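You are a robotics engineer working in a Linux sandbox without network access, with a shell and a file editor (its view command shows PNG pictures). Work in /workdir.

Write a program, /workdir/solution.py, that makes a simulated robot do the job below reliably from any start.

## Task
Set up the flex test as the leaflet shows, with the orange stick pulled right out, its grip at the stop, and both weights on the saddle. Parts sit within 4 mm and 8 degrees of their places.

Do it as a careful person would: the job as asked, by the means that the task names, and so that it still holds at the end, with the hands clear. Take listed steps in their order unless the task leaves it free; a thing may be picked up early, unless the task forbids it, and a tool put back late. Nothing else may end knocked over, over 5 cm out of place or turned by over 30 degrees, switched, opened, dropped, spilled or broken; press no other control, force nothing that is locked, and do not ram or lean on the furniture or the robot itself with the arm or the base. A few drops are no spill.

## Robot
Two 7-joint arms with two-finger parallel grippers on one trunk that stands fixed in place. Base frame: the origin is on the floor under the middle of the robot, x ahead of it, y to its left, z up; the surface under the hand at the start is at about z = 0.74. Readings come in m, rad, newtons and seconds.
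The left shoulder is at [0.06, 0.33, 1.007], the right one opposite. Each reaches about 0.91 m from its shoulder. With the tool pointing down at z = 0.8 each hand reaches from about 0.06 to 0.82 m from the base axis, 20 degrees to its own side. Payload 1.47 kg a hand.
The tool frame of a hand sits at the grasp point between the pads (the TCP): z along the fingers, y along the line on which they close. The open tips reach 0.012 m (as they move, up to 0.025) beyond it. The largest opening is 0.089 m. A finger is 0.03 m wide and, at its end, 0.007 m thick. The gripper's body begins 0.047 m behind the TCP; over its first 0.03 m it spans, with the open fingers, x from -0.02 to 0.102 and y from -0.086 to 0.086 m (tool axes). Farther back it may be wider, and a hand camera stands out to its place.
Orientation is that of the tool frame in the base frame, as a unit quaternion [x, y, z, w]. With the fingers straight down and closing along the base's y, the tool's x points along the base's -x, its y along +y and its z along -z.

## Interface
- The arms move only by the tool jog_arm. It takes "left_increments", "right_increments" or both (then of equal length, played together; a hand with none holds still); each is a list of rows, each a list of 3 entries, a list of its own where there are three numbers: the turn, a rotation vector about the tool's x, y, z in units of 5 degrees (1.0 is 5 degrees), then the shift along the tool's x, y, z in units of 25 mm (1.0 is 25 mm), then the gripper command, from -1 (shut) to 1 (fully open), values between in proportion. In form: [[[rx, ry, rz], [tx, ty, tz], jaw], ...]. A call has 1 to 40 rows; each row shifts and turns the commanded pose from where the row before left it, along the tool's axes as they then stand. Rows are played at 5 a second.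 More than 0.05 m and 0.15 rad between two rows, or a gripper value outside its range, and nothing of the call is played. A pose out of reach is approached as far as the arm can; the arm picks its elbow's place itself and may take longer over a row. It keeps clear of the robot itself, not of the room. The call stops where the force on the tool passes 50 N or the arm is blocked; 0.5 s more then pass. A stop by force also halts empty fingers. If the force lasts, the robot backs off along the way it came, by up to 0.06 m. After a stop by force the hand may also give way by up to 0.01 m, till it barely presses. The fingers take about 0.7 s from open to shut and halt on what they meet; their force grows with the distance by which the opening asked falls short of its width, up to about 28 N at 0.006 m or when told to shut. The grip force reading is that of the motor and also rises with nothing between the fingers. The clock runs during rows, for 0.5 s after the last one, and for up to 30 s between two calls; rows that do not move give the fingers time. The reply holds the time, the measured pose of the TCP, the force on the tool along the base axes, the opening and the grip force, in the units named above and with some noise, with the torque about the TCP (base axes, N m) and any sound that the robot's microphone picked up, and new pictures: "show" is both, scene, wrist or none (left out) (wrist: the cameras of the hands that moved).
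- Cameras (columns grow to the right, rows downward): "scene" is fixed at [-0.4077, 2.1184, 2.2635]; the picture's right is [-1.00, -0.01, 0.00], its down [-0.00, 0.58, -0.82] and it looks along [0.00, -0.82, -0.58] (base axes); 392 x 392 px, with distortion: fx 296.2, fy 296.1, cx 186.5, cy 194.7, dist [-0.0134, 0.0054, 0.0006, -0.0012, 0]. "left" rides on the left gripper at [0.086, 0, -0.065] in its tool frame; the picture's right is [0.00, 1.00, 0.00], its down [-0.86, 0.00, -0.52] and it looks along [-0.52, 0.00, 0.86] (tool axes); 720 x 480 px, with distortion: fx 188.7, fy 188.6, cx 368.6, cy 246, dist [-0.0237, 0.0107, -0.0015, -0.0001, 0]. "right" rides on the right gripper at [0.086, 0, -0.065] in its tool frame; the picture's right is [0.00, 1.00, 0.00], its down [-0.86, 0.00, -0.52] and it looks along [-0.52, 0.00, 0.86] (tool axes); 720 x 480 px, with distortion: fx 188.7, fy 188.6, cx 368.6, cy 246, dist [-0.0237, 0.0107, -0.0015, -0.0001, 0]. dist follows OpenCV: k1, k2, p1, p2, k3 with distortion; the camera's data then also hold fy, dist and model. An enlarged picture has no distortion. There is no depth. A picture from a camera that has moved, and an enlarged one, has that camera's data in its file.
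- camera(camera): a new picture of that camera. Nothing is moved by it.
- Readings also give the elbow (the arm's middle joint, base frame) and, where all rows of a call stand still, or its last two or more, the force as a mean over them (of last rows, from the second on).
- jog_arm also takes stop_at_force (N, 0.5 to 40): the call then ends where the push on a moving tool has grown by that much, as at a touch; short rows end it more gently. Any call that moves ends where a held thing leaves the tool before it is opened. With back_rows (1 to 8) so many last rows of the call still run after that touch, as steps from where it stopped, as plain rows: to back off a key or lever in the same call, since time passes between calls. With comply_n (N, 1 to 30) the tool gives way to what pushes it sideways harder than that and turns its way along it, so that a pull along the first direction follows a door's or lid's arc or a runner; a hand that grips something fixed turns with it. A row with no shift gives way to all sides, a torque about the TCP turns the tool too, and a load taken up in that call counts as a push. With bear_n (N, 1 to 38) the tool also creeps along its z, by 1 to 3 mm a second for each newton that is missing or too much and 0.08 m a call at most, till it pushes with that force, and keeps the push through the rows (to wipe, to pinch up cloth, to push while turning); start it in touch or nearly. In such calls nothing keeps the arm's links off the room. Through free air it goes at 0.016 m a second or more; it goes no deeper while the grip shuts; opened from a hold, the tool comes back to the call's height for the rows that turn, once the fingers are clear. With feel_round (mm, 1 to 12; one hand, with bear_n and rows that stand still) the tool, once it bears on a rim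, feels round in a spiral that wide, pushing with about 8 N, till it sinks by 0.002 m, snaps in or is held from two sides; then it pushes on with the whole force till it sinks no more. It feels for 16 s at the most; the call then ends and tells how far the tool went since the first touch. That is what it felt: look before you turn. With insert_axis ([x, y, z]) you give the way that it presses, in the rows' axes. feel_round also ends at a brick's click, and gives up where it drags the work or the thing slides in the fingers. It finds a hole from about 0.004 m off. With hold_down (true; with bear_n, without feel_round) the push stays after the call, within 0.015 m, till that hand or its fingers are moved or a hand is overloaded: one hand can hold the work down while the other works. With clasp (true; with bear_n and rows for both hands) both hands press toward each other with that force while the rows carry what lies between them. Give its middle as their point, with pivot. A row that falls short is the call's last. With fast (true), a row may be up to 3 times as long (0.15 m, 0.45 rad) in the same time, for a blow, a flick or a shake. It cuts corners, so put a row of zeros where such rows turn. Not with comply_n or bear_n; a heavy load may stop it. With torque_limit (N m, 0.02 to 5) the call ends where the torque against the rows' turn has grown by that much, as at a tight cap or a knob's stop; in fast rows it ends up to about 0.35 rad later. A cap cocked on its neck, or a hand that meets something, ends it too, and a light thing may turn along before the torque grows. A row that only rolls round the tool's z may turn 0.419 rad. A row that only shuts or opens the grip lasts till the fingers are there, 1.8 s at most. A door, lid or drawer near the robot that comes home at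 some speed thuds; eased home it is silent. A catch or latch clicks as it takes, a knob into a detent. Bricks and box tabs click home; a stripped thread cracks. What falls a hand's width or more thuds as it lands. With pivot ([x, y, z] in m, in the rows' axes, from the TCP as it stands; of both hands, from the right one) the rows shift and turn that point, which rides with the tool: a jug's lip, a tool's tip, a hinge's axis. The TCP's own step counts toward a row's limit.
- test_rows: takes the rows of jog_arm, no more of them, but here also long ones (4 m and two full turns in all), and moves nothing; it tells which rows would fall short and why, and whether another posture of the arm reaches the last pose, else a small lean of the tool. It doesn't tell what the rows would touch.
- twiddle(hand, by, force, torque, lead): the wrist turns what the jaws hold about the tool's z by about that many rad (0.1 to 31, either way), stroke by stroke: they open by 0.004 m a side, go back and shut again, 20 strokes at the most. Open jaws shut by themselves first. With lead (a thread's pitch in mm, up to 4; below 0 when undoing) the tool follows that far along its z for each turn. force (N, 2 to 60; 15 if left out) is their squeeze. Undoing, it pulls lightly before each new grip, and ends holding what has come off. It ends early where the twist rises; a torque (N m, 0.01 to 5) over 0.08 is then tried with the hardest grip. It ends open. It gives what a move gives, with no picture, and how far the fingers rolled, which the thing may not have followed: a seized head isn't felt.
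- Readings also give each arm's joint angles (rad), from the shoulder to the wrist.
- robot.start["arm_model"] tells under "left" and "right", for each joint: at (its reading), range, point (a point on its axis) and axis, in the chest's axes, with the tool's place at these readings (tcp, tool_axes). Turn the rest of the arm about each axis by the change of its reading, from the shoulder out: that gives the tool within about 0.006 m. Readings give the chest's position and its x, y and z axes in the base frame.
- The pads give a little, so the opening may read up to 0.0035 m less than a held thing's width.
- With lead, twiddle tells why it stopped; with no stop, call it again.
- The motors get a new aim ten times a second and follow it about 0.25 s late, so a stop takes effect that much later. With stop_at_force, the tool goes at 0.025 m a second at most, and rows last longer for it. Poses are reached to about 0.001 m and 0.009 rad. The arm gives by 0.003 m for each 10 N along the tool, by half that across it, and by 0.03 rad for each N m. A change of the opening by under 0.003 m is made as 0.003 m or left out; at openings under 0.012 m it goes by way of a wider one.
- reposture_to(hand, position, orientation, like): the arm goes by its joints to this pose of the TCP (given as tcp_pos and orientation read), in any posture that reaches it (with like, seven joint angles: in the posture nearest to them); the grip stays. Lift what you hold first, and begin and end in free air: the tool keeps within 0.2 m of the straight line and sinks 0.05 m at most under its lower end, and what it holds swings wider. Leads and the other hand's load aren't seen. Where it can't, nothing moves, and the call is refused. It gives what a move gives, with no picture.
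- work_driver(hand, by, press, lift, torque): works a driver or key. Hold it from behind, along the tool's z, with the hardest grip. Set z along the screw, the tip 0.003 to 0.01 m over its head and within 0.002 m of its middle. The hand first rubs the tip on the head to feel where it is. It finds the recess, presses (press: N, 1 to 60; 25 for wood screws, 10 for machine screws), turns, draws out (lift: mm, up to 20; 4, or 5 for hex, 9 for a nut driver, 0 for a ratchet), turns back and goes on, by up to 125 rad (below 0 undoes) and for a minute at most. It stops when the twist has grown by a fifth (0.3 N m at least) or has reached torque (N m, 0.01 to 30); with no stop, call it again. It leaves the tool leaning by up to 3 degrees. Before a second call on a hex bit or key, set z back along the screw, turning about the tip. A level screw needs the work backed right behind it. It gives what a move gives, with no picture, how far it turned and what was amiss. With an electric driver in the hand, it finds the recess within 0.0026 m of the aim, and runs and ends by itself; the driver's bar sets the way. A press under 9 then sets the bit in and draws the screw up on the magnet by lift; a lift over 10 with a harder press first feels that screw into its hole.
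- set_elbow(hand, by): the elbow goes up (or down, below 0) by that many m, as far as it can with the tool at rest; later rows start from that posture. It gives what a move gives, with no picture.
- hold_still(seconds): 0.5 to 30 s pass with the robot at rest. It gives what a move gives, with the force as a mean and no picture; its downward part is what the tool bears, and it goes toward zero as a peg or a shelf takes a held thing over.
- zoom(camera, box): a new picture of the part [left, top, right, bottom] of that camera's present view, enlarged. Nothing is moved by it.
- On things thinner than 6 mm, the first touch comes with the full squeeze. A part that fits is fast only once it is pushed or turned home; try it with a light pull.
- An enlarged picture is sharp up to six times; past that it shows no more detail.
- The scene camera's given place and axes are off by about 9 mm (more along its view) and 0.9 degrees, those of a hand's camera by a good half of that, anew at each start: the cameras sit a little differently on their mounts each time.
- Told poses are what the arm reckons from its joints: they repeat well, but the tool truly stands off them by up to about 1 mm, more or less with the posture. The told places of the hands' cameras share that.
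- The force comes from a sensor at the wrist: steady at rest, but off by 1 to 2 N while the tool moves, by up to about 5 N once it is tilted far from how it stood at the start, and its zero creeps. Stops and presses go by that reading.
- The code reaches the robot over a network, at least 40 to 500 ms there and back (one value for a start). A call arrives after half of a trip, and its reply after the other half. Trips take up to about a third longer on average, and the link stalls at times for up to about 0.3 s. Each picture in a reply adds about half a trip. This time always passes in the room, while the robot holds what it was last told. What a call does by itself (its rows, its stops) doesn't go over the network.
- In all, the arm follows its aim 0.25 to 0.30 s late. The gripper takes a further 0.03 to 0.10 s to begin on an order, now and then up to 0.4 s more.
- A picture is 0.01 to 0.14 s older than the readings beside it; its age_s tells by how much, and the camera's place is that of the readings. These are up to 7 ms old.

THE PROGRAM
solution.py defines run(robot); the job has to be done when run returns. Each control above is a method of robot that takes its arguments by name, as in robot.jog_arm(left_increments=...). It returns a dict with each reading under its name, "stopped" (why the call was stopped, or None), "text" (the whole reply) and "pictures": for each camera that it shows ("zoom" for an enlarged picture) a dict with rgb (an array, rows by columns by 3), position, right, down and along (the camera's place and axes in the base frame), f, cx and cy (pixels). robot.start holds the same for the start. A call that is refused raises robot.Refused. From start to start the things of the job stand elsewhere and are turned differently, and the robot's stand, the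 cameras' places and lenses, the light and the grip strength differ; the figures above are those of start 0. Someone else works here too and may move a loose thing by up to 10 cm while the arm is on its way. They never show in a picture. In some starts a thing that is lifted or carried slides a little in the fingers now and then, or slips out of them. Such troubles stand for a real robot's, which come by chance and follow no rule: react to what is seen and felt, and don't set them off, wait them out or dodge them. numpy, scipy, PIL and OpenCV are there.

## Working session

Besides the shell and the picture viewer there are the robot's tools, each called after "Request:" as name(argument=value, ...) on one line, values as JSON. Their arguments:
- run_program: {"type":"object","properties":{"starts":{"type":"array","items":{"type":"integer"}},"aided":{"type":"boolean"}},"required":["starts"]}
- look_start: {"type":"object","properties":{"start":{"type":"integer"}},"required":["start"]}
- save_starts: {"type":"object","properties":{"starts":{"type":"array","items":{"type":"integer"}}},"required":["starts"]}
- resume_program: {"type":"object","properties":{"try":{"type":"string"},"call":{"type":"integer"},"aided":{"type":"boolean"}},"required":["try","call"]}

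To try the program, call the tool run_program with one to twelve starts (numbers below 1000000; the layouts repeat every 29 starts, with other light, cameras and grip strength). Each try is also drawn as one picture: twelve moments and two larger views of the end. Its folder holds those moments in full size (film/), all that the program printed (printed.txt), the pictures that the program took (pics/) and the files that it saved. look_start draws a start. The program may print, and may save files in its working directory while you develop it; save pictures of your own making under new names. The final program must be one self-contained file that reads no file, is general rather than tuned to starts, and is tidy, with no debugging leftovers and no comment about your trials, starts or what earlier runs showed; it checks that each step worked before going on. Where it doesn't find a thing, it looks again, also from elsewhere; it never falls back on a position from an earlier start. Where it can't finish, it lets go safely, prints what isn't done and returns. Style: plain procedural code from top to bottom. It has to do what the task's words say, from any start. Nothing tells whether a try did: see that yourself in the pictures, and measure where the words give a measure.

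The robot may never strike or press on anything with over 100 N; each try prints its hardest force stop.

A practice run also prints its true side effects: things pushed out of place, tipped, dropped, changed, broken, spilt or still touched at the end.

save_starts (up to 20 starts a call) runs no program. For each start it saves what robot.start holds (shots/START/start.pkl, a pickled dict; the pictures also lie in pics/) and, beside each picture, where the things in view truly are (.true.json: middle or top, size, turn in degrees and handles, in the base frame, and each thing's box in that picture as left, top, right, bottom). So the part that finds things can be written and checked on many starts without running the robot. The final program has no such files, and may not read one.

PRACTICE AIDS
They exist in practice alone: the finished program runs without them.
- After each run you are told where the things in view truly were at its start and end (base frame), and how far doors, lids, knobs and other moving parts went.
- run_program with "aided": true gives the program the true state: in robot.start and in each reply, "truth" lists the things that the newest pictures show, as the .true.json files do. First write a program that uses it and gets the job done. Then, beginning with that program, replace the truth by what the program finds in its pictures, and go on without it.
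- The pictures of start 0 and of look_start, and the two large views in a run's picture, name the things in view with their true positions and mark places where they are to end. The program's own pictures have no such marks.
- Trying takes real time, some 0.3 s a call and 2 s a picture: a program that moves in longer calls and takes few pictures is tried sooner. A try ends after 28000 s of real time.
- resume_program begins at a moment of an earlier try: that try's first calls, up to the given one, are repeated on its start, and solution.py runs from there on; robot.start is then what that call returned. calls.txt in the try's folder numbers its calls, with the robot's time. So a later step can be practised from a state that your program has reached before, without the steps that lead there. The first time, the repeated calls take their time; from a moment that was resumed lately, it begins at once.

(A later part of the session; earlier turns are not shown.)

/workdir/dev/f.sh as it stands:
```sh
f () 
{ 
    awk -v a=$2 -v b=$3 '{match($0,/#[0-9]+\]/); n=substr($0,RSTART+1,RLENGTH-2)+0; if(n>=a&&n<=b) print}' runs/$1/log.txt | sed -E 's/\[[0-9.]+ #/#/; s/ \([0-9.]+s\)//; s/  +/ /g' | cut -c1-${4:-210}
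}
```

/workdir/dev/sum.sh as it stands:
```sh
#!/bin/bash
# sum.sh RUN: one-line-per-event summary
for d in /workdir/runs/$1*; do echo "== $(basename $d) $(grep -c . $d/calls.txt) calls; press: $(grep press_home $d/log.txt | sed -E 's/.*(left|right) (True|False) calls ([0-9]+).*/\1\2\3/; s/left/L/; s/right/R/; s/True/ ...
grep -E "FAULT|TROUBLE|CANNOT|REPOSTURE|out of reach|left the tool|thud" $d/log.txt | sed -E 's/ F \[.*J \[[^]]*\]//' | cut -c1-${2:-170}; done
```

Request:
run_program(starts=[53,33,34,36,37,42,43,44,45,46,47,48], aided=true)

```text
start 53: the program ran to its end; ended at 439 s after 250 calls; force stops 0; side effects: none; picture: runs/027_start53/film.png
truly, at the start (base frame, m): flex test bed middle [0.64, 0.281, 0.797], turned -92.0 degrees; orange test stick middle [0.684, 0.627, 0.775], turned 2.0 degrees; grip rest middle [0.65, -0.05, 0.77], turned -90.0 degrees; tip rest middle [0.63, -0.114, 0.771], turned -108.0 degrees; load saddle middle [0.742, -0.159, 0.777], turned -20.0 degrees; disc weight middle [0.567, -0.016, 0.757], turned 96.0 degrees; disc weight middle [0.496, -0.237, 0.748], turned -11.0 degrees
truly, at the end (base frame, m): flex test bed middle [0.64, 0.281, 0.797], turned -92.0 degrees; orange test stick middle [0.645, 0.414, 0.802], turned -92.0 degrees; grip rest middle [0.647, 0.466, 0.781], turned -92.0 degrees; tip rest middle [0.633, 0.076, 0.782], turned -92.0 degrees; load saddle middle [0.64, 0.261, 0.837], turned -92.0 degrees; disc weight middle [0.64, 0.26, 0.831], turned 109.0 degrees; disc weight middle [0.64, 0.26, 0.847], turned 16.0 degrees
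truly, parts that move: orange test stick middle section slides from 0 (shut) to 120 (open) mm: 0 at the start, 0 to 120 on the way, 120 at the end; orange test stick tip section slides from 0 (shut) to 120 (open) mm: 0 at the start, 0 to 120 on the way, 120 at the end
The flex test is set up.

start 33: the program ran to its end; ended at 428 s after 231 calls; force stops 0; side effects: none; picture: runs/027_start33/film.png
truly, at the start (base frame, m): flex test bed middle [0.594, 0.211, 0.797], turned -91.0 degrees; orange test stick middle [0.583, 0.566, 0.775], turned 6.0 degrees; grip rest middle [0.617, -0.14, 0.77], turned -87.0 degrees; tip rest middle [0.6, -0.18, 0.771], turned -90.0 degrees; load saddle middle [0.742, -0.133, 0.777], turned -175.0 degrees; disc weight middle [0.454, 0.083, 0.748], turned 99.0 degrees; disc weight middle [0.487, -0.209, 0.757], turned -163.0 degrees; flex test leaflet middle [0.81, 0.17, 0.873], turned -92.0 degrees
truly, at the end (base frame, m): flex test bed middle [0.594, 0.211, 0.797], turned -91.0 degrees; orange test stick middle [0.596, 0.344, 0.802], turned -91.0 degrees; grip rest middle [0.597, 0.396, 0.781], turned 89.0 degrees; tip rest middle [0.59, 0.006, 0.782], turned -91.0 degrees; load saddle middle [0.594, 0.191, 0.837], turned 89.0 degrees; disc weight middle [0.594, 0.19, 0.847], turned 98.0 degrees; disc weight middle [0.595, 0.191, 0.831], turned -113.0 degrees; stick board middle [0.608, 0.569, 0.756], turned -84.0 degrees
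truly, parts that move: orange test stick middle section slides from 0 (shut) to 120 (open) mm: 0 at the start, 0 to 120 on the way, 120 at the end; orange test stick tip section slides from 0 (shut) to 120 (open) mm: 0 at the start, 0 to 120 on the way, 120 at the end
The flex test is set up.

start 34: the program ran to its end; ended at 493 s after 256 calls; force stops 0; side effects: none; picture: runs/027_start34/film.png
truly, at the start (base frame, m): flex test bed middle [0.564, 0.216, 0.797], turned -85.0 degrees; orange test stick middle [0.597, 0.596, 0.775], turned -1.0 degrees; grip rest middle [0.637, -0.103, 0.77], turned 115.0 degrees; tip rest middle [0.651, -0.185, 0.771], turned 108.0 degrees; load saddle middle [0.75, -0.138, 0.777], turned -97.0 degrees; disc weight middle [0.508, -0.115, 0.757], turned -146.0 degrees; disc weight middle [0.531, -0.275, 0.748], turned -26.0 degrees; flex test leaflet middle [0.807, 0.247, 0.873], turned -90.0 degrees
truly, at the end (base frame, m): flex test bed middle [0.564, 0.216, 0.797], turned -85.0 degrees; orange test stick middle [0.554, 0.349, 0.802], turned -85.0 degrees; grip rest middle [0.55, 0.4, 0.781], turned -85.0 degrees; tip rest middle [0.582, 0.012, 0.782], turned 95.0 degrees; load saddle middle [0.567, 0.196, 0.837], turned -85.0 degrees; disc weight middle [0.567, 0.195, 0.831], turned -78.0 degrees; disc weight middle [0.567, 0.196, 0.847], turned -2.0 degrees; stick board middle [0.622, 0.595, 0.756], turned -91.0 degrees
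truly, parts that move: orange test stick middle section slides from 0 (shut) to 120 (open) mm: 0 at the start, 0 to 120 on the way, 120 at the end; orange test stick tip section slides from 0 (shut) to 120 (open) mm: 0 at the start, 0 to 120 on the way, 120 at the end
Trouble with the second weight: the jaws did not close on the second weight as expected
The flex test is set up.

start 36: the program ran to its end; ended at 542 s after 305 calls; force stops 0; side effects: none; picture: runs/027_start36/film.png
truly, at the start (base frame, m): flex test bed middle [0.588, 0.233, 0.797], turned -90.0 degrees; orange test stick middle [0.601, 0.592, 0.775], turned 3.0 degrees; grip rest middle [0.57, -0.092, 0.77], turned 42.0 degrees; tip rest middle [0.582, -0.171, 0.771], turned -143.0 degrees; load saddle middle [0.708, -0.066, 0.777], turned 73.0 degrees; disc weight middle [0.451, -0.046, 0.755], turned 47.0 degrees; disc weight middle [0.572, -0.262, 0.748], turned -22.0 degrees; weight board middle [0.607, -0.125, 0.744], turned -88.0 degrees
truly, at the end (base frame, m): flex test bed middle [0.588, 0.233, 0.797], turned -90.0 degrees; orange test stick middle [0.587, 0.367, 0.802], turned -90.0 degrees; grip rest middle [0.587, 0.418, 0.781], turned 90.0 degrees; tip rest middle [0.59, 0.029, 0.782], turned -90.0 degrees; load saddle middle [0.588, 0.213, 0.837], turned 90.0 degrees; disc weight middle [0.589, 0.214, 0.831], turned 81.0 degrees; disc weight middle [0.589, 0.212, 0.847], turned -127.0 degrees; stick board middle [0.626, 0.592, 0.756], turned -88.0 degrees
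truly, parts that move: orange test stick middle section slides from 0 (shut) to 120 (open) mm: 0 at the start, 0 to 120 on the way, 120 at the end; orange test stick tip section slides from 0 (shut) to 120 (open) mm: 0 at the start, 0 to 120 on the way, 120 at the end
Trouble with the second weight: the second weight slipped in the right hand
Trouble with the second weight: the second weight slipped in the left hand
The flex test is set up.

start 37: the program ran to its end; ended at 535 s after 264 calls; force stops 0; side effects: none; picture: runs/027_start37/film.png
truly, at the start (base frame, m): flex test bed middle [0.544, 0.209, 0.797], turned -87.0 degrees; orange test stick middle [0.599, 0.555, 0.775], turned 3.0 degrees; grip rest middle [0.639, -0.103, 0.77], turned 111.0 degrees; tip rest middle [0.6, -0.18, 0.771], turned -90.0 degrees; load saddle middle [0.734, -0.069, 0.777], turned 135.0 degrees; disc weight middle [0.417, 0.025, 0.748], turned 107.0 degrees; disc weight middle [0.471, -0.168, 0.757], turned 42.0 degrees; weight board middle [0.615, -0.14, 0.744], turned -90.0 degrees
truly, at the end (base frame, m): flex test bed middle [0.544, 0.209, 0.797], turned -87.0 degrees; orange test stick middle [0.538, 0.342, 0.802], turned -87.0 degrees; grip rest middle [0.536, 0.394, 0.781], turned -87.0 degrees; tip rest middle [0.554, 0.005, 0.782], turned -87.0 degrees; load saddle middle [0.546, 0.189, 0.837], turned 93.0 degrees; disc weight middle [0.546, 0.19, 0.847], turned 176.0 degrees; disc weight middle [0.546, 0.19, 0.831], turned 40.0 degrees; stick board middle [0.624, 0.555, 0.756], turned -87.0 degrees
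truly, parts that move: orange test stick middle section slides from 0 (shut) to 120 (open) mm: 0 at the start, 0 to 120 on the way, 120 at the end; orange test stick tip section slides from 0 (shut) to 120 (open) mm: 0 at the start, 0 to 120 on the way, 120 at the end
Trouble with the first weight: the first weight slipped in the left hand
The flex test is set up.

start 42: the program ran to its end; ended at 412 s after 243 calls; force stops 0; side effects: none; picture: runs/027_start42/film.png
truly, at the start (base frame, m): flex test bed middle [0.6, 0.232, 0.797], turned -90.0 degrees; orange test stick middle [0.594, 0.593, 0.775], turned -5.0 degrees; grip rest middle [0.592, -0.113, 0.77], turned -91.0 degrees; tip rest middle [0.596, -0.177, 0.771], turned -11.0 degrees; load saddle middle [0.726, -0.068, 0.776], turned 114.0 degrees; disc weight middle [0.374, 0.068, 0.748], turned 157.0 degrees; disc weight middle [0.497, -0.147, 0.757], turned 98.0 degrees; weight board middle [0.606, -0.153, 0.744], turned -91.0 degrees
truly, at the end (base frame, m): flex test bed middle [0.6, 0.232, 0.797], turned -90.0 degrees; orange test stick middle [0.601, 0.365, 0.802], turned -90.0 degrees; grip rest middle [0.601, 0.417, 0.781], turned 90.0 degrees; tip rest middle [0.6, 0.028, 0.782], turned -90.0 degrees; load saddle middle [0.601, 0.212, 0.837], turned -90.0 degrees; disc weight middle [0.602, 0.212, 0.831], turned -173.0 degrees; disc weight middle [0.601, 0.212, 0.847], turned 128.0 degrees; stick board middle [0.619, 0.59, 0.756], turned -95.0 degrees
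truly, parts that move: orange test stick middle section slides from 0 (shut) to 120 (open) mm: 0 at the start, 0 to 120 on the way, 120 at the end; orange test stick tip section slides from 0 (shut) to 120 (open) mm: 0 at the start, 0 to 120 on the way, 120 at the end
The flex test is set up.

start 43: the program ran to its end; ended at 571 s after 306 calls; force stops 0; side effects: none; picture: runs/027_start43/film.png
truly, at the start (base frame, m): flex test bed middle [0.623, 0.17, 0.797], turned -89.0 degrees; orange test stick middle [0.684, 0.55, 0.775], turned -13.0 degrees; grip rest middle [0.682, -0.155, 0.77], turned -94.0 degrees; tip rest middle [0.676, -0.234, 0.771], turned -94.0 degrees; load saddle middle [0.757, -0.184, 0.777], turned 8.0 degrees; disc weight middle [0.565, -0.177, 0.757], turned -124.0 degrees; disc weight middle [0.589, -0.348, 0.748], turned -146.0 degrees
truly, at the end (base frame, m): flex test bed middle [0.623, 0.17, 0.797], turned -89.0 degrees; orange test stick middle [0.62, 0.303, 0.802], turned -89.0 degrees; grip rest middle [0.619, 0.354, 0.781], turned -89.0 degrees; tip rest middle [0.627, -0.035, 0.782], turned -89.0 degrees; load saddle middle [0.624, 0.149, 0.837], turned 91.0 degrees; disc weight middle [0.624, 0.15, 0.831], turned -92.0 degrees; disc weight middle [0.623, 0.149, 0.847], turned -130.0 degrees
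truly, parts that move: orange test stick middle section slides from 0 (shut) to 120 (open) mm: 0 at the start, 0 to 120 on the way, 120 at the end; orange test stick tip section slides from 0 (shut) to 120 (open) mm: 0 at the start, 0 to 120 on the way, 120 at the end
Trouble with the tip rest: the tip rest slipped in the right hand
Trouble with the saddle: the saddle slipped in the right hand
The flex test is set up.

start 44: the program ran to its end; ended at 433 s after 228 calls; force stops 0; side effects: none; picture: runs/027_start44/film.png
truly, at the start (base frame, m): flex test bed middle [0.54, 0.227, 0.797], turned -81.0 degrees; orange test stick middle [0.598, 0.575, 0.775], turned 3.0 degrees; grip rest middle [0.6, -0.1, 0.77], turned -90.0 degrees; tip rest middle [0.604, -0.159, 0.771], turned 137.0 degrees; load saddle middle [0.756, -0.086, 0.777], turned -68.0 degrees; disc weight middle [0.73, -0.225, 0.756], turned -156.0 degrees; disc weight middle [0.513, -0.278, 0.748], turned 173.0 degrees; weight board middle [0.615, -0.14, 0.744], turned -90.0 degrees
truly, at the end (base frame, m): flex test bed middle [0.54, 0.227, 0.797], turned -81.0 degrees; orange test stick middle [0.521, 0.359, 0.802], turned -81.0 degrees; grip rest middle [0.513, 0.41, 0.781], turned 99.0 degrees; tip rest middle [0.571, 0.025, 0.782], turned 99.0 degrees; load saddle middle [0.544, 0.208, 0.837], turned -81.0 degrees; disc weight middle [0.544, 0.208, 0.847], turned -85.0 degrees; disc weight middle [0.544, 0.208, 0.831], turned -164.0 degrees; stick board middle [0.623, 0.575, 0.756], turned -87.0 degrees
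truly, parts that move: orange test stick middle section slides from 0 (shut) to 120 (open) mm: 0 at the start, 0 to 120 on the way, 120 at the end; orange test stick tip section slides from 0 (shut) to 120 (open) mm: 0 at the start, 0 to 120 on the way, 120 at the end
The flex test is set up.

start 45: the program ran to its end; ended at 410 s after 243 calls; force stops 0; side effects: none; picture: runs/027_start45/film.png
truly, at the start (base frame, m): flex test bed middle [0.608, 0.23, 0.797], turned -88.0 degrees; orange test stick middle [0.59, 0.585, 0.775], turned 4.0 degrees; grip rest middle [0.599, -0.115, 0.77], turned -86.0 degrees; tip rest middle [0.643, -0.181, 0.771], turned -21.0 degrees; load saddle middle [0.762, -0.153, 0.777], turned 1.0 degrees; disc weight middle [0.359, 0.078, 0.748], turned -117.0 degrees; disc weight middle [0.491, -0.205, 0.757], turned 56.0 degrees; flex test leaflet middle [0.78, 0.21, 0.873], turned -90.0 degrees
truly, at the end (base frame, m): flex test bed middle [0.608, 0.23, 0.797], turned -88.0 degrees; orange test stick middle [0.604, 0.363, 0.802], turned -88.0 degrees; grip rest middle [0.602, 0.415, 0.781], turned -88.0 degrees; tip rest middle [0.615, 0.025, 0.782], turned -88.0 degrees; load saddle middle [0.609, 0.21, 0.837], turned 91.0 degrees; disc weight middle [0.609, 0.209, 0.847], turned -51.0 degrees; disc weight middle [0.609, 0.211, 0.831], turned 81.0 degrees; stick board middle [0.616, 0.585, 0.756], turned -86.0 degrees
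truly, parts that move: orange test stick middle section slides from 0 (shut) to 120 (open) mm: 0 at the start, 0 to 120 on the way, 120 at the end; orange test stick tip section slides from 0 (shut) to 120 (open) mm: 0 at the start, 0 to 120 on the way, 120 at the end
The flex test is set up.

start 46: the program ran to its end; ended at 440 s after 240 calls; force stops 0; side effects: none; picture: runs/027_start46/film.png
truly, at the start (base frame, m): flex test bed middle [0.541, 0.206, 0.797], turned -69.0 degrees; orange test stick middle [0.625, 0.576, 0.775], turned 15.0 degrees; grip rest middle [0.586, -0.12, 0.77], turned 120.0 degrees; tip rest middle [0.6, -0.18, 0.771], turned -90.0 degrees; load saddle middle [0.748, -0.155, 0.777], turned 5.0 degrees; disc weight middle [0.677, -0.132, 0.757], turned 153.0 degrees; disc weight middle [0.652, -0.266, 0.748], turned 55.0 degrees; flex test leaflet middle [0.831, 0.21, 0.873], turned -101.0 degrees
truly, at the end (base frame, m): flex test bed middle [0.541, 0.206, 0.797], turned -69.0 degrees; orange test stick middle [0.494, 0.331, 0.802], turned -69.0 degrees; grip rest middle [0.476, 0.379, 0.781], turned 111.0 degrees; tip rest middle [0.613, 0.014, 0.782], turned -70.0 degrees; load saddle middle [0.548, 0.188, 0.837], turned -69.0 degrees; disc weight middle [0.549, 0.188, 0.831], turned 158.0 degrees; disc weight middle [0.549, 0.188, 0.847], turned 91.0 degrees; stick board middle [0.65, 0.583, 0.756], turned -75.0 degrees
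truly, parts that move: orange test stick middle section slides from 0 (shut) to 120 (open) mm: 0 at the start, 0 to 120 on the way, 120 at the end; orange test stick tip section slides from 0 (shut) to 120 (open) mm: 0 at the start, 0 to 120 on the way, 120 at the end
The flex test is set up.

start 47: the program ran to its end; ended at 600 s after 331 calls; force stops 0; side effects: none; picture: runs/027_start47/film.png
truly, at the start (base frame, m): flex test bed middle [0.552, 0.23, 0.797], turned -90.0 degrees; orange test stick middle [0.621, 0.586, 0.775], turned 1.0 degrees; grip rest middle [0.614, -0.126, 0.77], turned -97.0 degrees; tip rest middle [0.609, -0.189, 0.771], turned -84.0 degrees; load saddle middle [0.733, -0.074, 0.777], turned 24.0 degrees; disc weight middle [0.405, 0.009, 0.748], turned -85.0 degrees; disc weight middle [0.351, -0.229, 0.748], turned 103.0 degrees; weight board middle [0.62, -0.147, 0.744], turned -84.0 degrees; flex test leaflet middle [0.781, 0.238, 0.873], turned -81.0 degrees
truly, at the end (base frame, m): flex test bed middle [0.552, 0.23, 0.797], turned -90.0 degrees; orange test stick middle [0.551, 0.363, 0.802], turned -90.0 degrees; grip rest middle [0.551, 0.415, 0.781], turned -90.0 degrees; tip rest middle [0.553, 0.025, 0.782], turned 90.0 degrees; load saddle middle [0.553, 0.21, 0.837], turned 90.0 degrees; disc weight middle [0.553, 0.21, 0.847], turned -25.0 degrees; disc weight middle [0.552, 0.21, 0.831], turned 142.0 degrees; stick board middle [0.646, 0.587, 0.756], turned -89.0 degrees
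truly, parts that move: orange test stick middle section slides from 0 (shut) to 120 (open) mm: 0 at the start, 0 to 120 on the way, 120 at the end; orange test stick tip section slides from 0 (shut) to 120 (open) mm: 0 at the start, 0 to 120 on the way, 120 at the end
Trouble with the tip rest: the tip rest slipped in the right hand
Trouble with the tip rest: the tip rest slipped in the right hand
The flex test is set up.

start 48: the program ran to its end; ended at 416 s after 233 calls; force stops 0; side effects: none; picture: runs/027_start48/film.png
truly, at the start (base frame, m): flex test bed middle [0.593, 0.222, 0.797], turned -91.0 degrees; orange test stick middle [0.606, 0.595, 0.775], turned -7.0 degrees; grip rest middle [0.638, -0.1, 0.77], turned 179.0 degrees; tip rest middle [0.573, -0.188, 0.771], turned 157.0 degrees; load saddle middle [0.742, -0.074, 0.777], turned 25.0 degrees; disc weight middle [0.436, 0.084, 0.748], turned 54.0 degrees; disc weight middle [0.473, -0.174, 0.757], turned 10.0 degrees
truly, at the end (base frame, m): flex test bed middle [0.593, 0.222, 0.797], turned -91.0 degrees; orange test stick middle [0.595, 0.355, 0.802], turned -91.0 degrees; grip rest middle [0.596, 0.407, 0.781], turned -91.0 degrees; tip rest middle [0.59, 0.017, 0.782], turned 89.0 degrees; load saddle middle [0.593, 0.202, 0.837], turned 89.0 degrees; disc weight middle [0.593, 0.202, 0.847], turned 98.0 degrees; disc weight middle [0.594, 0.202, 0.831], turned 55.0 degrees; stick board middle [0.631, 0.593, 0.756], turned -97.0 degrees
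truly, parts that move: orange test stick middle section slides from 0 (shut) to 120 (open) mm: 0 at the start, 0 to 120 on the way, 120 at the end; orange test stick tip section slides from 0 (shut) to 120 (open) mm: 0 at the start, 0 to 120 on the way, 120 at the end
The flex test is set up.
```

```bash
cd /workdir && ls runs/027_start46 | grep -v shot; ls runs/027_start46/film; dev/sum.sh 027 150 | grep -v REPOSTURE; du -sh runs; df -h /workdir | tail -1
```

```text
calls.txt
film
film.png
log.txt
pics
printed.txt
solution.py
00_0s.png
01_25s.png
02_47s.png
03_73s.png
04_100s.png
05_121s.png
06_156s.png
07_196s.png
08_251s.png
09_315s.png
10_371s.png
11_440s.png
== 027_start33 231 calls; press: L3 R3 R4 L5 L3  gap: True True 
== 027_start34 256 calls; press: L3 R3 R4 L4 R3  gap: True True 
[389.8 #179] TROUBLE in close_on the jaws did not close on the second weight as expected
== 027_start36 305 calls; press: L3 R3 L4 L5 L3  gap: True True 
[341.0 #179]   jog right 16 {} [0.5653, -0.2058, 0.8657] w 0.0 19.0 stopped in row 4 (right hand): the held thing left the tool 
[342.7 #180] TROUBLE in travel the second weight slipped in the right hand
[446.2 #217]   jog left 10 {} [0.4638, 0.0988, 0.8725] w 0.0 18.4 stopped in row 4 (left hand): the held thing left the tool 
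[447.9 #218] TROUBLE in travel the second weight slipped in the left hand
== 027_start37 264 calls; press: L3 R3 R4 R4 L4  gap: True True 
[184.2 #89] can_follow CANNOT left [0.36 0.19 0.82] (1.1s)
[375.5 #160]   jog left 7 {} [0.4715, -0.1678, 0.8017] w 0.0308 1.9 stopped in row 6 (left hand): the held thing left the tool 
[377.4 #161] TROUBLE in pick the first weight slipped in the left hand
== 027_start42 243 calls; press: L3 R3 L4 L6 L3  gap: True True 
== 027_start43 306 calls; press: L4 R3 R4 L4 R3  gap: True True 
[111.7 #60]   jog right 10 {} [0.6454, -0.1109, 0.8553] w 0.0 18.6 stopped in row 6 (right hand): the held thing left the tool 
[113.4 #61] TROUBLE in travel the tip rest slipped in the right hand
[240.2 #118] can_follow CANNOT left [0.36 0.19 0.82] (1.0s)
[353.3 #167]   jog right 19 {} [0.7401, -0.1584, 0.8831] w 0.0 16.7 stopped in row 4 (right hand): the held thing left the tool 
[355.0 #168] TROUBLE in travel the saddle slipped in the right hand
== 027_start44 228 calls; press: L3 R3 R4 R4 R3  gap: True True 
== 027_start45 243 calls; press: L3 R3 L4 L4 L3  gap: True True 
== 027_start46 240 calls; press: L3 R12 R4 R4 R3  gap: True True 
== 027_start47 331 calls; press: L9 L3 R6 L4 L3  gap: True True 
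[109.0 #64]   jog right 10 {} [0.5798, -0.0793, 0.8555] w 0.0 22.2 stopped in row 6 (right hand): the held thing left the tool 
[110.7 #65] TROUBLE in travel the tip rest slipped in the right hand
[184.8 #97]   jog right 9 {} [0.581, -0.0715, 0.8571] w 0.0 21.5 stopped in row 5 (right hand): the held thing left the tool 
[186.6 #98] TROUBLE in travel the tip rest slipped in the right hand
[350.0 #168] can_follow CANNOT left [0.36 0.19 0.82] (1.0s)
== 027_start48 233 calls; press: L3 R5 R5 L4 L4  gap: True True 
== 027_start53 250 calls; press: L5 R4 L4 L4 L3  gap: True True 
[160.4 #88] can_follow CANNOT left [0.36 0.19 0.82] (1.0s)
[202.4 #102] can_follow CANNOT left [0.64 0.37 0.9 ] (0.8s)
4.8G	runs
/dev/vda        252G  6.5G   75G   8% /
```

View /workdir/runs/027_start46/film.png

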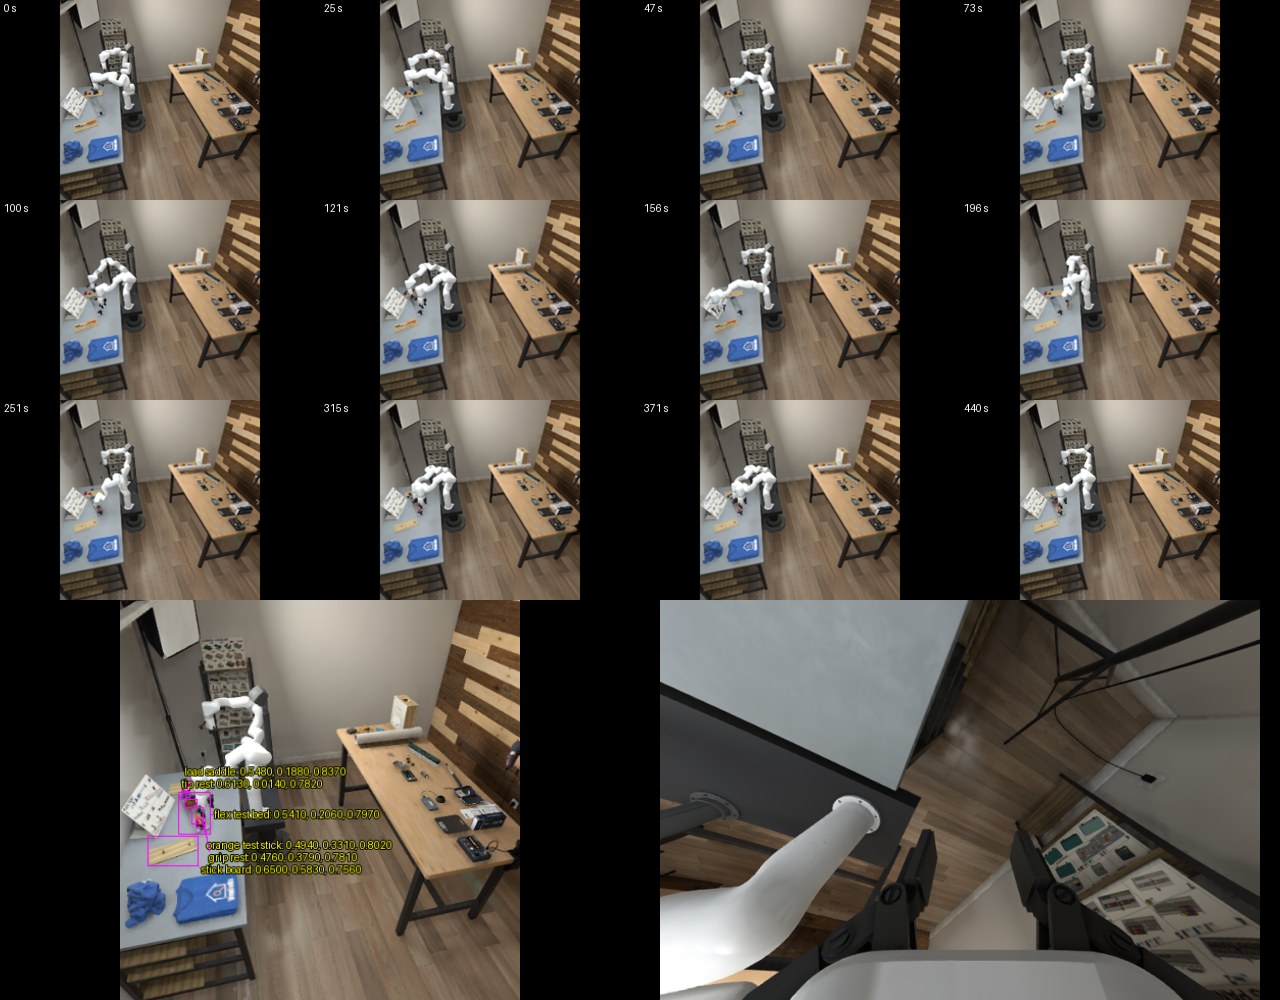

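```bash
cd /workdir && . dev/f.sh; f 027_start47 52 104 | grep -v "recognise\|best_fit" | sed -E 's/J \[[^]]*\]//' | cut -c1-190; echo; f 027_start43 50 62 | grep -v "recognise\|best_fit" | sed -E 's/J \[[^]]*\]//' | cut -c1-190
```

```text
#53] refit_bed at [551. 230.2 794.6] yaw -89.8 tilt 0.1 | err [-1. 0.2 -2.4] tyaw -90.0 ttilt 0
#54] agreement agreement 0.95 292
#54] is_seated grip rest True [ 0.14 0.6 0.87 0.13 0.1 -0.46] at [550.8 415. 779. ] yaw -90.2 tilt 0.2 | err [-0.2 0. -2. ] tyaw -90.0 ttilt 0
#54] plan_pick tip rest right direct True cost 0.0 w 0.026 lean 0 yaw -177
#55] jog left 12 {} [0.3589, 0.5807, 1.0407] F [0.2, 0.0, -0.1]  w 0.0404 0.0 
#56] jog right 15 {} [0.6087, -0.1905, 0.8544] F [0.2, 0.1, 0.3]  w 0.04 0.0 
#57] look_at right tip rest True at [ 608.8 -190.2 771.3] yaw 96.0 tilt 0.0 | err [-0.2 -1.2 0.3] tyaw -84.0 ttilt 0
#57] plan_pick tip rest right direct True cost -1.5 w 0.026 lean 0 yaw -174
#58] jog right 4 {} [0.6096, -0.1896, 0.8558] F [0.3, -0.1, 0.2]  w 0.04 0.0 
#59] jog right 23 {'stop_at_force': 5} [0.6097, -0.1895, 0.7892] F [0.2, 0.2, 0.5]  w 0.04 0.1 
#60] jog right 5 {'stop_at_force': 4} [0.6084, -0.1892, 0.7854] F [0.3, -0.1, 0.3]  w 0.04 0.0 
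#61] jog right 5 {} [0.6085, -0.1893, 0.7855] F [0.0, 0.0, 0.5]  w 0.026 27.1 
#62] jog right 7 {} [0.6082, -0.1893, 0.815] F [0.4, -0.3, -0.6]  w 0.026 26.7 
#63] look_in_hand tip rest grasp [ 0.28 -0.17 36.15 0.2 0.58 90.01] at [ 607.8 -190. 800.4] yaw 95.9 tilt 0.3 | err [-1.2 -2. -0.6] tyaw -84.0 ttilt 0
#64] jog right 10 {} [0.5798, -0.0793, 0.8555] F [0.3, -0.1, -0.1]  w 0.0 22.2 stopped in row 6 (right hand): the held thing left the tool 
#65] jog right 5 {} [0.5798, -0.0795, 0.8555] F [0.8, -0.2, 0.0]  w 0.0 21.8 
#65] TROUBLE in travel the tip rest slipped in the right hand
#66] jog right 5 {} [0.5798, -0.0795, 0.8555] F [0.7, -0.4, 0.0]  w 0.014 0.0 
#67] jog right 7 {} [0.5798, -0.0793, 0.9256] F [0.3, -0.2, 0.1]  w 0.014 0.1 
#68] jog right 16 {} [0.3597, -0.5194, 1.0408] F [0.7, -0.2, 0.4]  w 0.014 0.0 
#69] jog left 22 {} [0.5195, 0.2394, 1.0815] F [0.3, -0.3, -0.1]  w 0.0404 0.1 
#71] find ['bed'] bed at [552.6 231. 794.6] yaw -89.8 tilt 0.1 | err [ 0.6 1. -2.4] tyaw -90.0 ttilt 0 known ['leaflet', 'stick', 'board', 'saddle', 'first weight', 'second weight', 'grip re
#72] jog left 18 {} [0.5327, 0.0612, 0.8891] F [-0.1, 0.2, -0.2]  w 0.0888 0.1 
#74] refit_bed at [552.1 230.6 794.2] yaw -89.7 tilt 0.0 | err [ 0.1 0.6 -2.8] tyaw -90.0 ttilt 0
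#75] is_seated tip rest False 
#76] jog left 18 {} [0.3586, 0.5809, 1.0395] F [0.2, 0.2, -0.2]  w 0.0888 0.2 
#77] REPOSTURE left [ 6. -23. -39. 122. -15. 77. -56.] None [0.3598, 0.58, 1.0408]
#78] jog left 22 {} [0.5198, 0.2397, 1.0814] F [0.0, 0.0, 0.0]  w 0.0888 0.0 
#80] look_at left stick True at [622.4 589. 771.5] yaw -1.1 tilt 2.4 | err [ 1.4 3. -3.5] tyaw 1.0 ttilt 0
#81] jog right 23 {} [0.5188, -0.1692, 1.0811] F [0.3, 0.0, -0.1]  w 0.014 0.0 
#83] look_at right tip rest True at [ 598.1 -157. 771.1] yaw 96.0 tilt 0.0 | err [ 0.1 -2. 0.1] tyaw -84.0 ttilt 0
#84] look_at right saddle True at [732.7 -76.4 776.8] yaw 24.1 tilt 0.0 | err [-0.3 -2.4 -0.2] tyaw 24.0 ttilt 0
#85] look_at right first weight True at [ 350.8 -230. 748.3] yaw -0.0 tilt 0.0 | err [-0.2 -1. 0.3] tyaw 103.0 ttilt 0
#86] look_at right second weight True at [405.7 6.4 748.1] yaw 0.0 tilt 0.0 | err [ 0.7 -2.6 0.1] tyaw -85.0 ttilt 0
#86] find ['tip rest', 'stick', 'saddle', 'first weight', 'second weight'] bed at [552.1 230.6 794.2] yaw -89.7 tilt 0.0 | err [ 0.1 0.6 -2.8] tyaw -90.0 ttilt 0 known ['leaflet', 'board', '
#86] plan_pick tip rest right direct True cost 0.6 w 0.026 lean 12 yaw -174
#87] jog left 22 {} [0.3588, 0.5796, 1.0407] F [0.3, -0.2, -0.3]  w 0.0888 0.1 
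#88] jog right 23 {} [0.3609, -0.5185, 1.041] F [0.6, 0.1, 0.6]  w 0.014 0.1 
#89] jog right 15 {} [0.6021, -0.1564, 0.8555] F [0.6, -0.5, 0.1]  w 0.04 0.1 
#90] look_at right tip rest True at [ 598.2 -156.5 771. ] yaw 95.8 tilt 0.0 | err [ 0.2 -1.5 -0. ] tyaw -84.0 ttilt 0
#90] plan_pick tip rest right direct True cost -0.9 w 0.026 lean 12 yaw -174
#91] jog right 4 {} [0.6008, -0.1566, 0.8574] F [0.1, -0.3, 0.0]  w 0.04 0.1 
#92] jog right 23 {'stop_at_force': 5} [0.6006, -0.1558, 0.7914] F [0.3, -0.2, 0.0]  w 0.04 0.0 
#93] jog right 5 {'stop_at_force': 4} [0.6008, -0.1557, 0.7874] F [0.3, -0.1, 0.5]  w 0.04 0.1 
#94] jog right 5 {} [0.601, -0.1561, 0.7877] F [0.2, -0.3, -0.1]  w 0.026 27.0 
#95] jog right 7 {} [0.6016, -0.1557, 0.8178] F [0.2, -0.3, -0.3]  w 0.026 26.5 
#96] look_in_hand tip rest grasp [ 0.24 -3.31 38.06 9.93 -9.32 89.76] at [ 597.9 -157.1 801.3] yaw 95.8 tilt 0.5 | err [-1.1 -2.1 0.3] tyaw -84.0 ttilt 0
#97] jog right 9 {} [0.581, -0.0715, 0.8571] F [0.7, -0.4, -0.2]  w 0.0 21.5 stopped in row 5 (right hand): the held thing left the tool 
#98] jog right 5 {} [0.5807, -0.0711, 0.8569] F [0.3, -0.4, 0.2]  w 0.0 21.2 
#98] TROUBLE in travel the tip rest slipped in the right hand
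#99] jog right 5 {} [0.5807, -0.0712, 0.8569] F [0.3, -0.3, 0.5]  w 0.014 0.1 
#100] jog right 7 {} [0.5806, -0.0716, 0.9276] F [0.3, -0.4, 0.3]  w 0.014 0.1 
#101] jog right 16 {} [0.3603, -0.5181, 1.0415] F [0.5, -0.4, 0.2]  w 0.014 0.0 
#102] REPOSTURE right [ 9. -30. -33. 128. -16. 78. -47.] None [0.3598, -0.5194, 1.0402]
#103] jog left 22 {} [0.5201, 0.2393, 1.081] F [0.2, -0.1, -0.4]  w 0.0888 0.1 

#50] jog left 14 {} [0.3609, 0.5813, 1.0412] F [0.2, 0.1, 0.4]  w 0.0397 0.1 
#51] REPOSTURE left [ 6. -23. -39. 122. -14. 77. -57.] None [0.3597, 0.5797, 1.0398]
#52] jog right 15 {} [0.6732, -0.236, 0.8549] F [-0.2, -0.8, -0.2]  w 0.0397 0.0 
#53] look_at right tip rest True at [ 674.6 -234.1 771.1] yaw 85.4 tilt 0.0 | err [-1.4 -0.1 0.1] tyaw -94.0 ttilt 0
#53] plan_pick tip rest right direct True cost -1.5 w 0.026 lean 0 yaw 175
#54] jog right 4 {} [0.6755, -0.2345, 0.8551] F [0.0, -0.2, 0.0]  w 0.0397 0.0 
#55] jog right 23 {'stop_at_force': 5} [0.6757, -0.2343, 0.7889] F [-0.3, -0.4, 0.0]  w 0.0397 0.0 
#56] jog right 4 {'stop_at_force': 4} [0.6747, -0.2337, 0.7847] F [0.1, -0.4, 0.1]  w 0.0397 0.1 
#57] jog right 5 {} [0.6746, -0.2338, 0.7845] F [0.0, 0.0, 0.0]  w 0.0259 23.3 
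#58] jog right 7 {} [0.6748, -0.2343, 0.8146] F [-0.1, -0.5, -0.5]  w 0.0259 22.7 
#59] look_in_hand tip rest grasp [-0.01 0.08 35.56 0.14 0.04 90.14] at [ 674.3 -233.7 800.8] yaw 85.2 tilt 0.1 | err [-1.7 0.3 -0.2] tyaw -95.0 ttilt 0
#60] jog right 10 {} [0.6454, -0.1109, 0.8553] F [0.2, -0.5, -0.1]  w 0.0 18.6 stopped in row 6 (right hand): the held thing left the tool 
#61] jog right 5 {} [0.6455, -0.1111, 0.8553] F [-0.2, -0.4, 0.0]  w 0.0 18.9 
#61] TROUBLE in travel the tip rest slipped in the right hand
#62] jog right 5 {} [0.6455, -0.1111, 0.8552] F [0.1, -0.3, -0.1]  w 0.0141 0.1 
```

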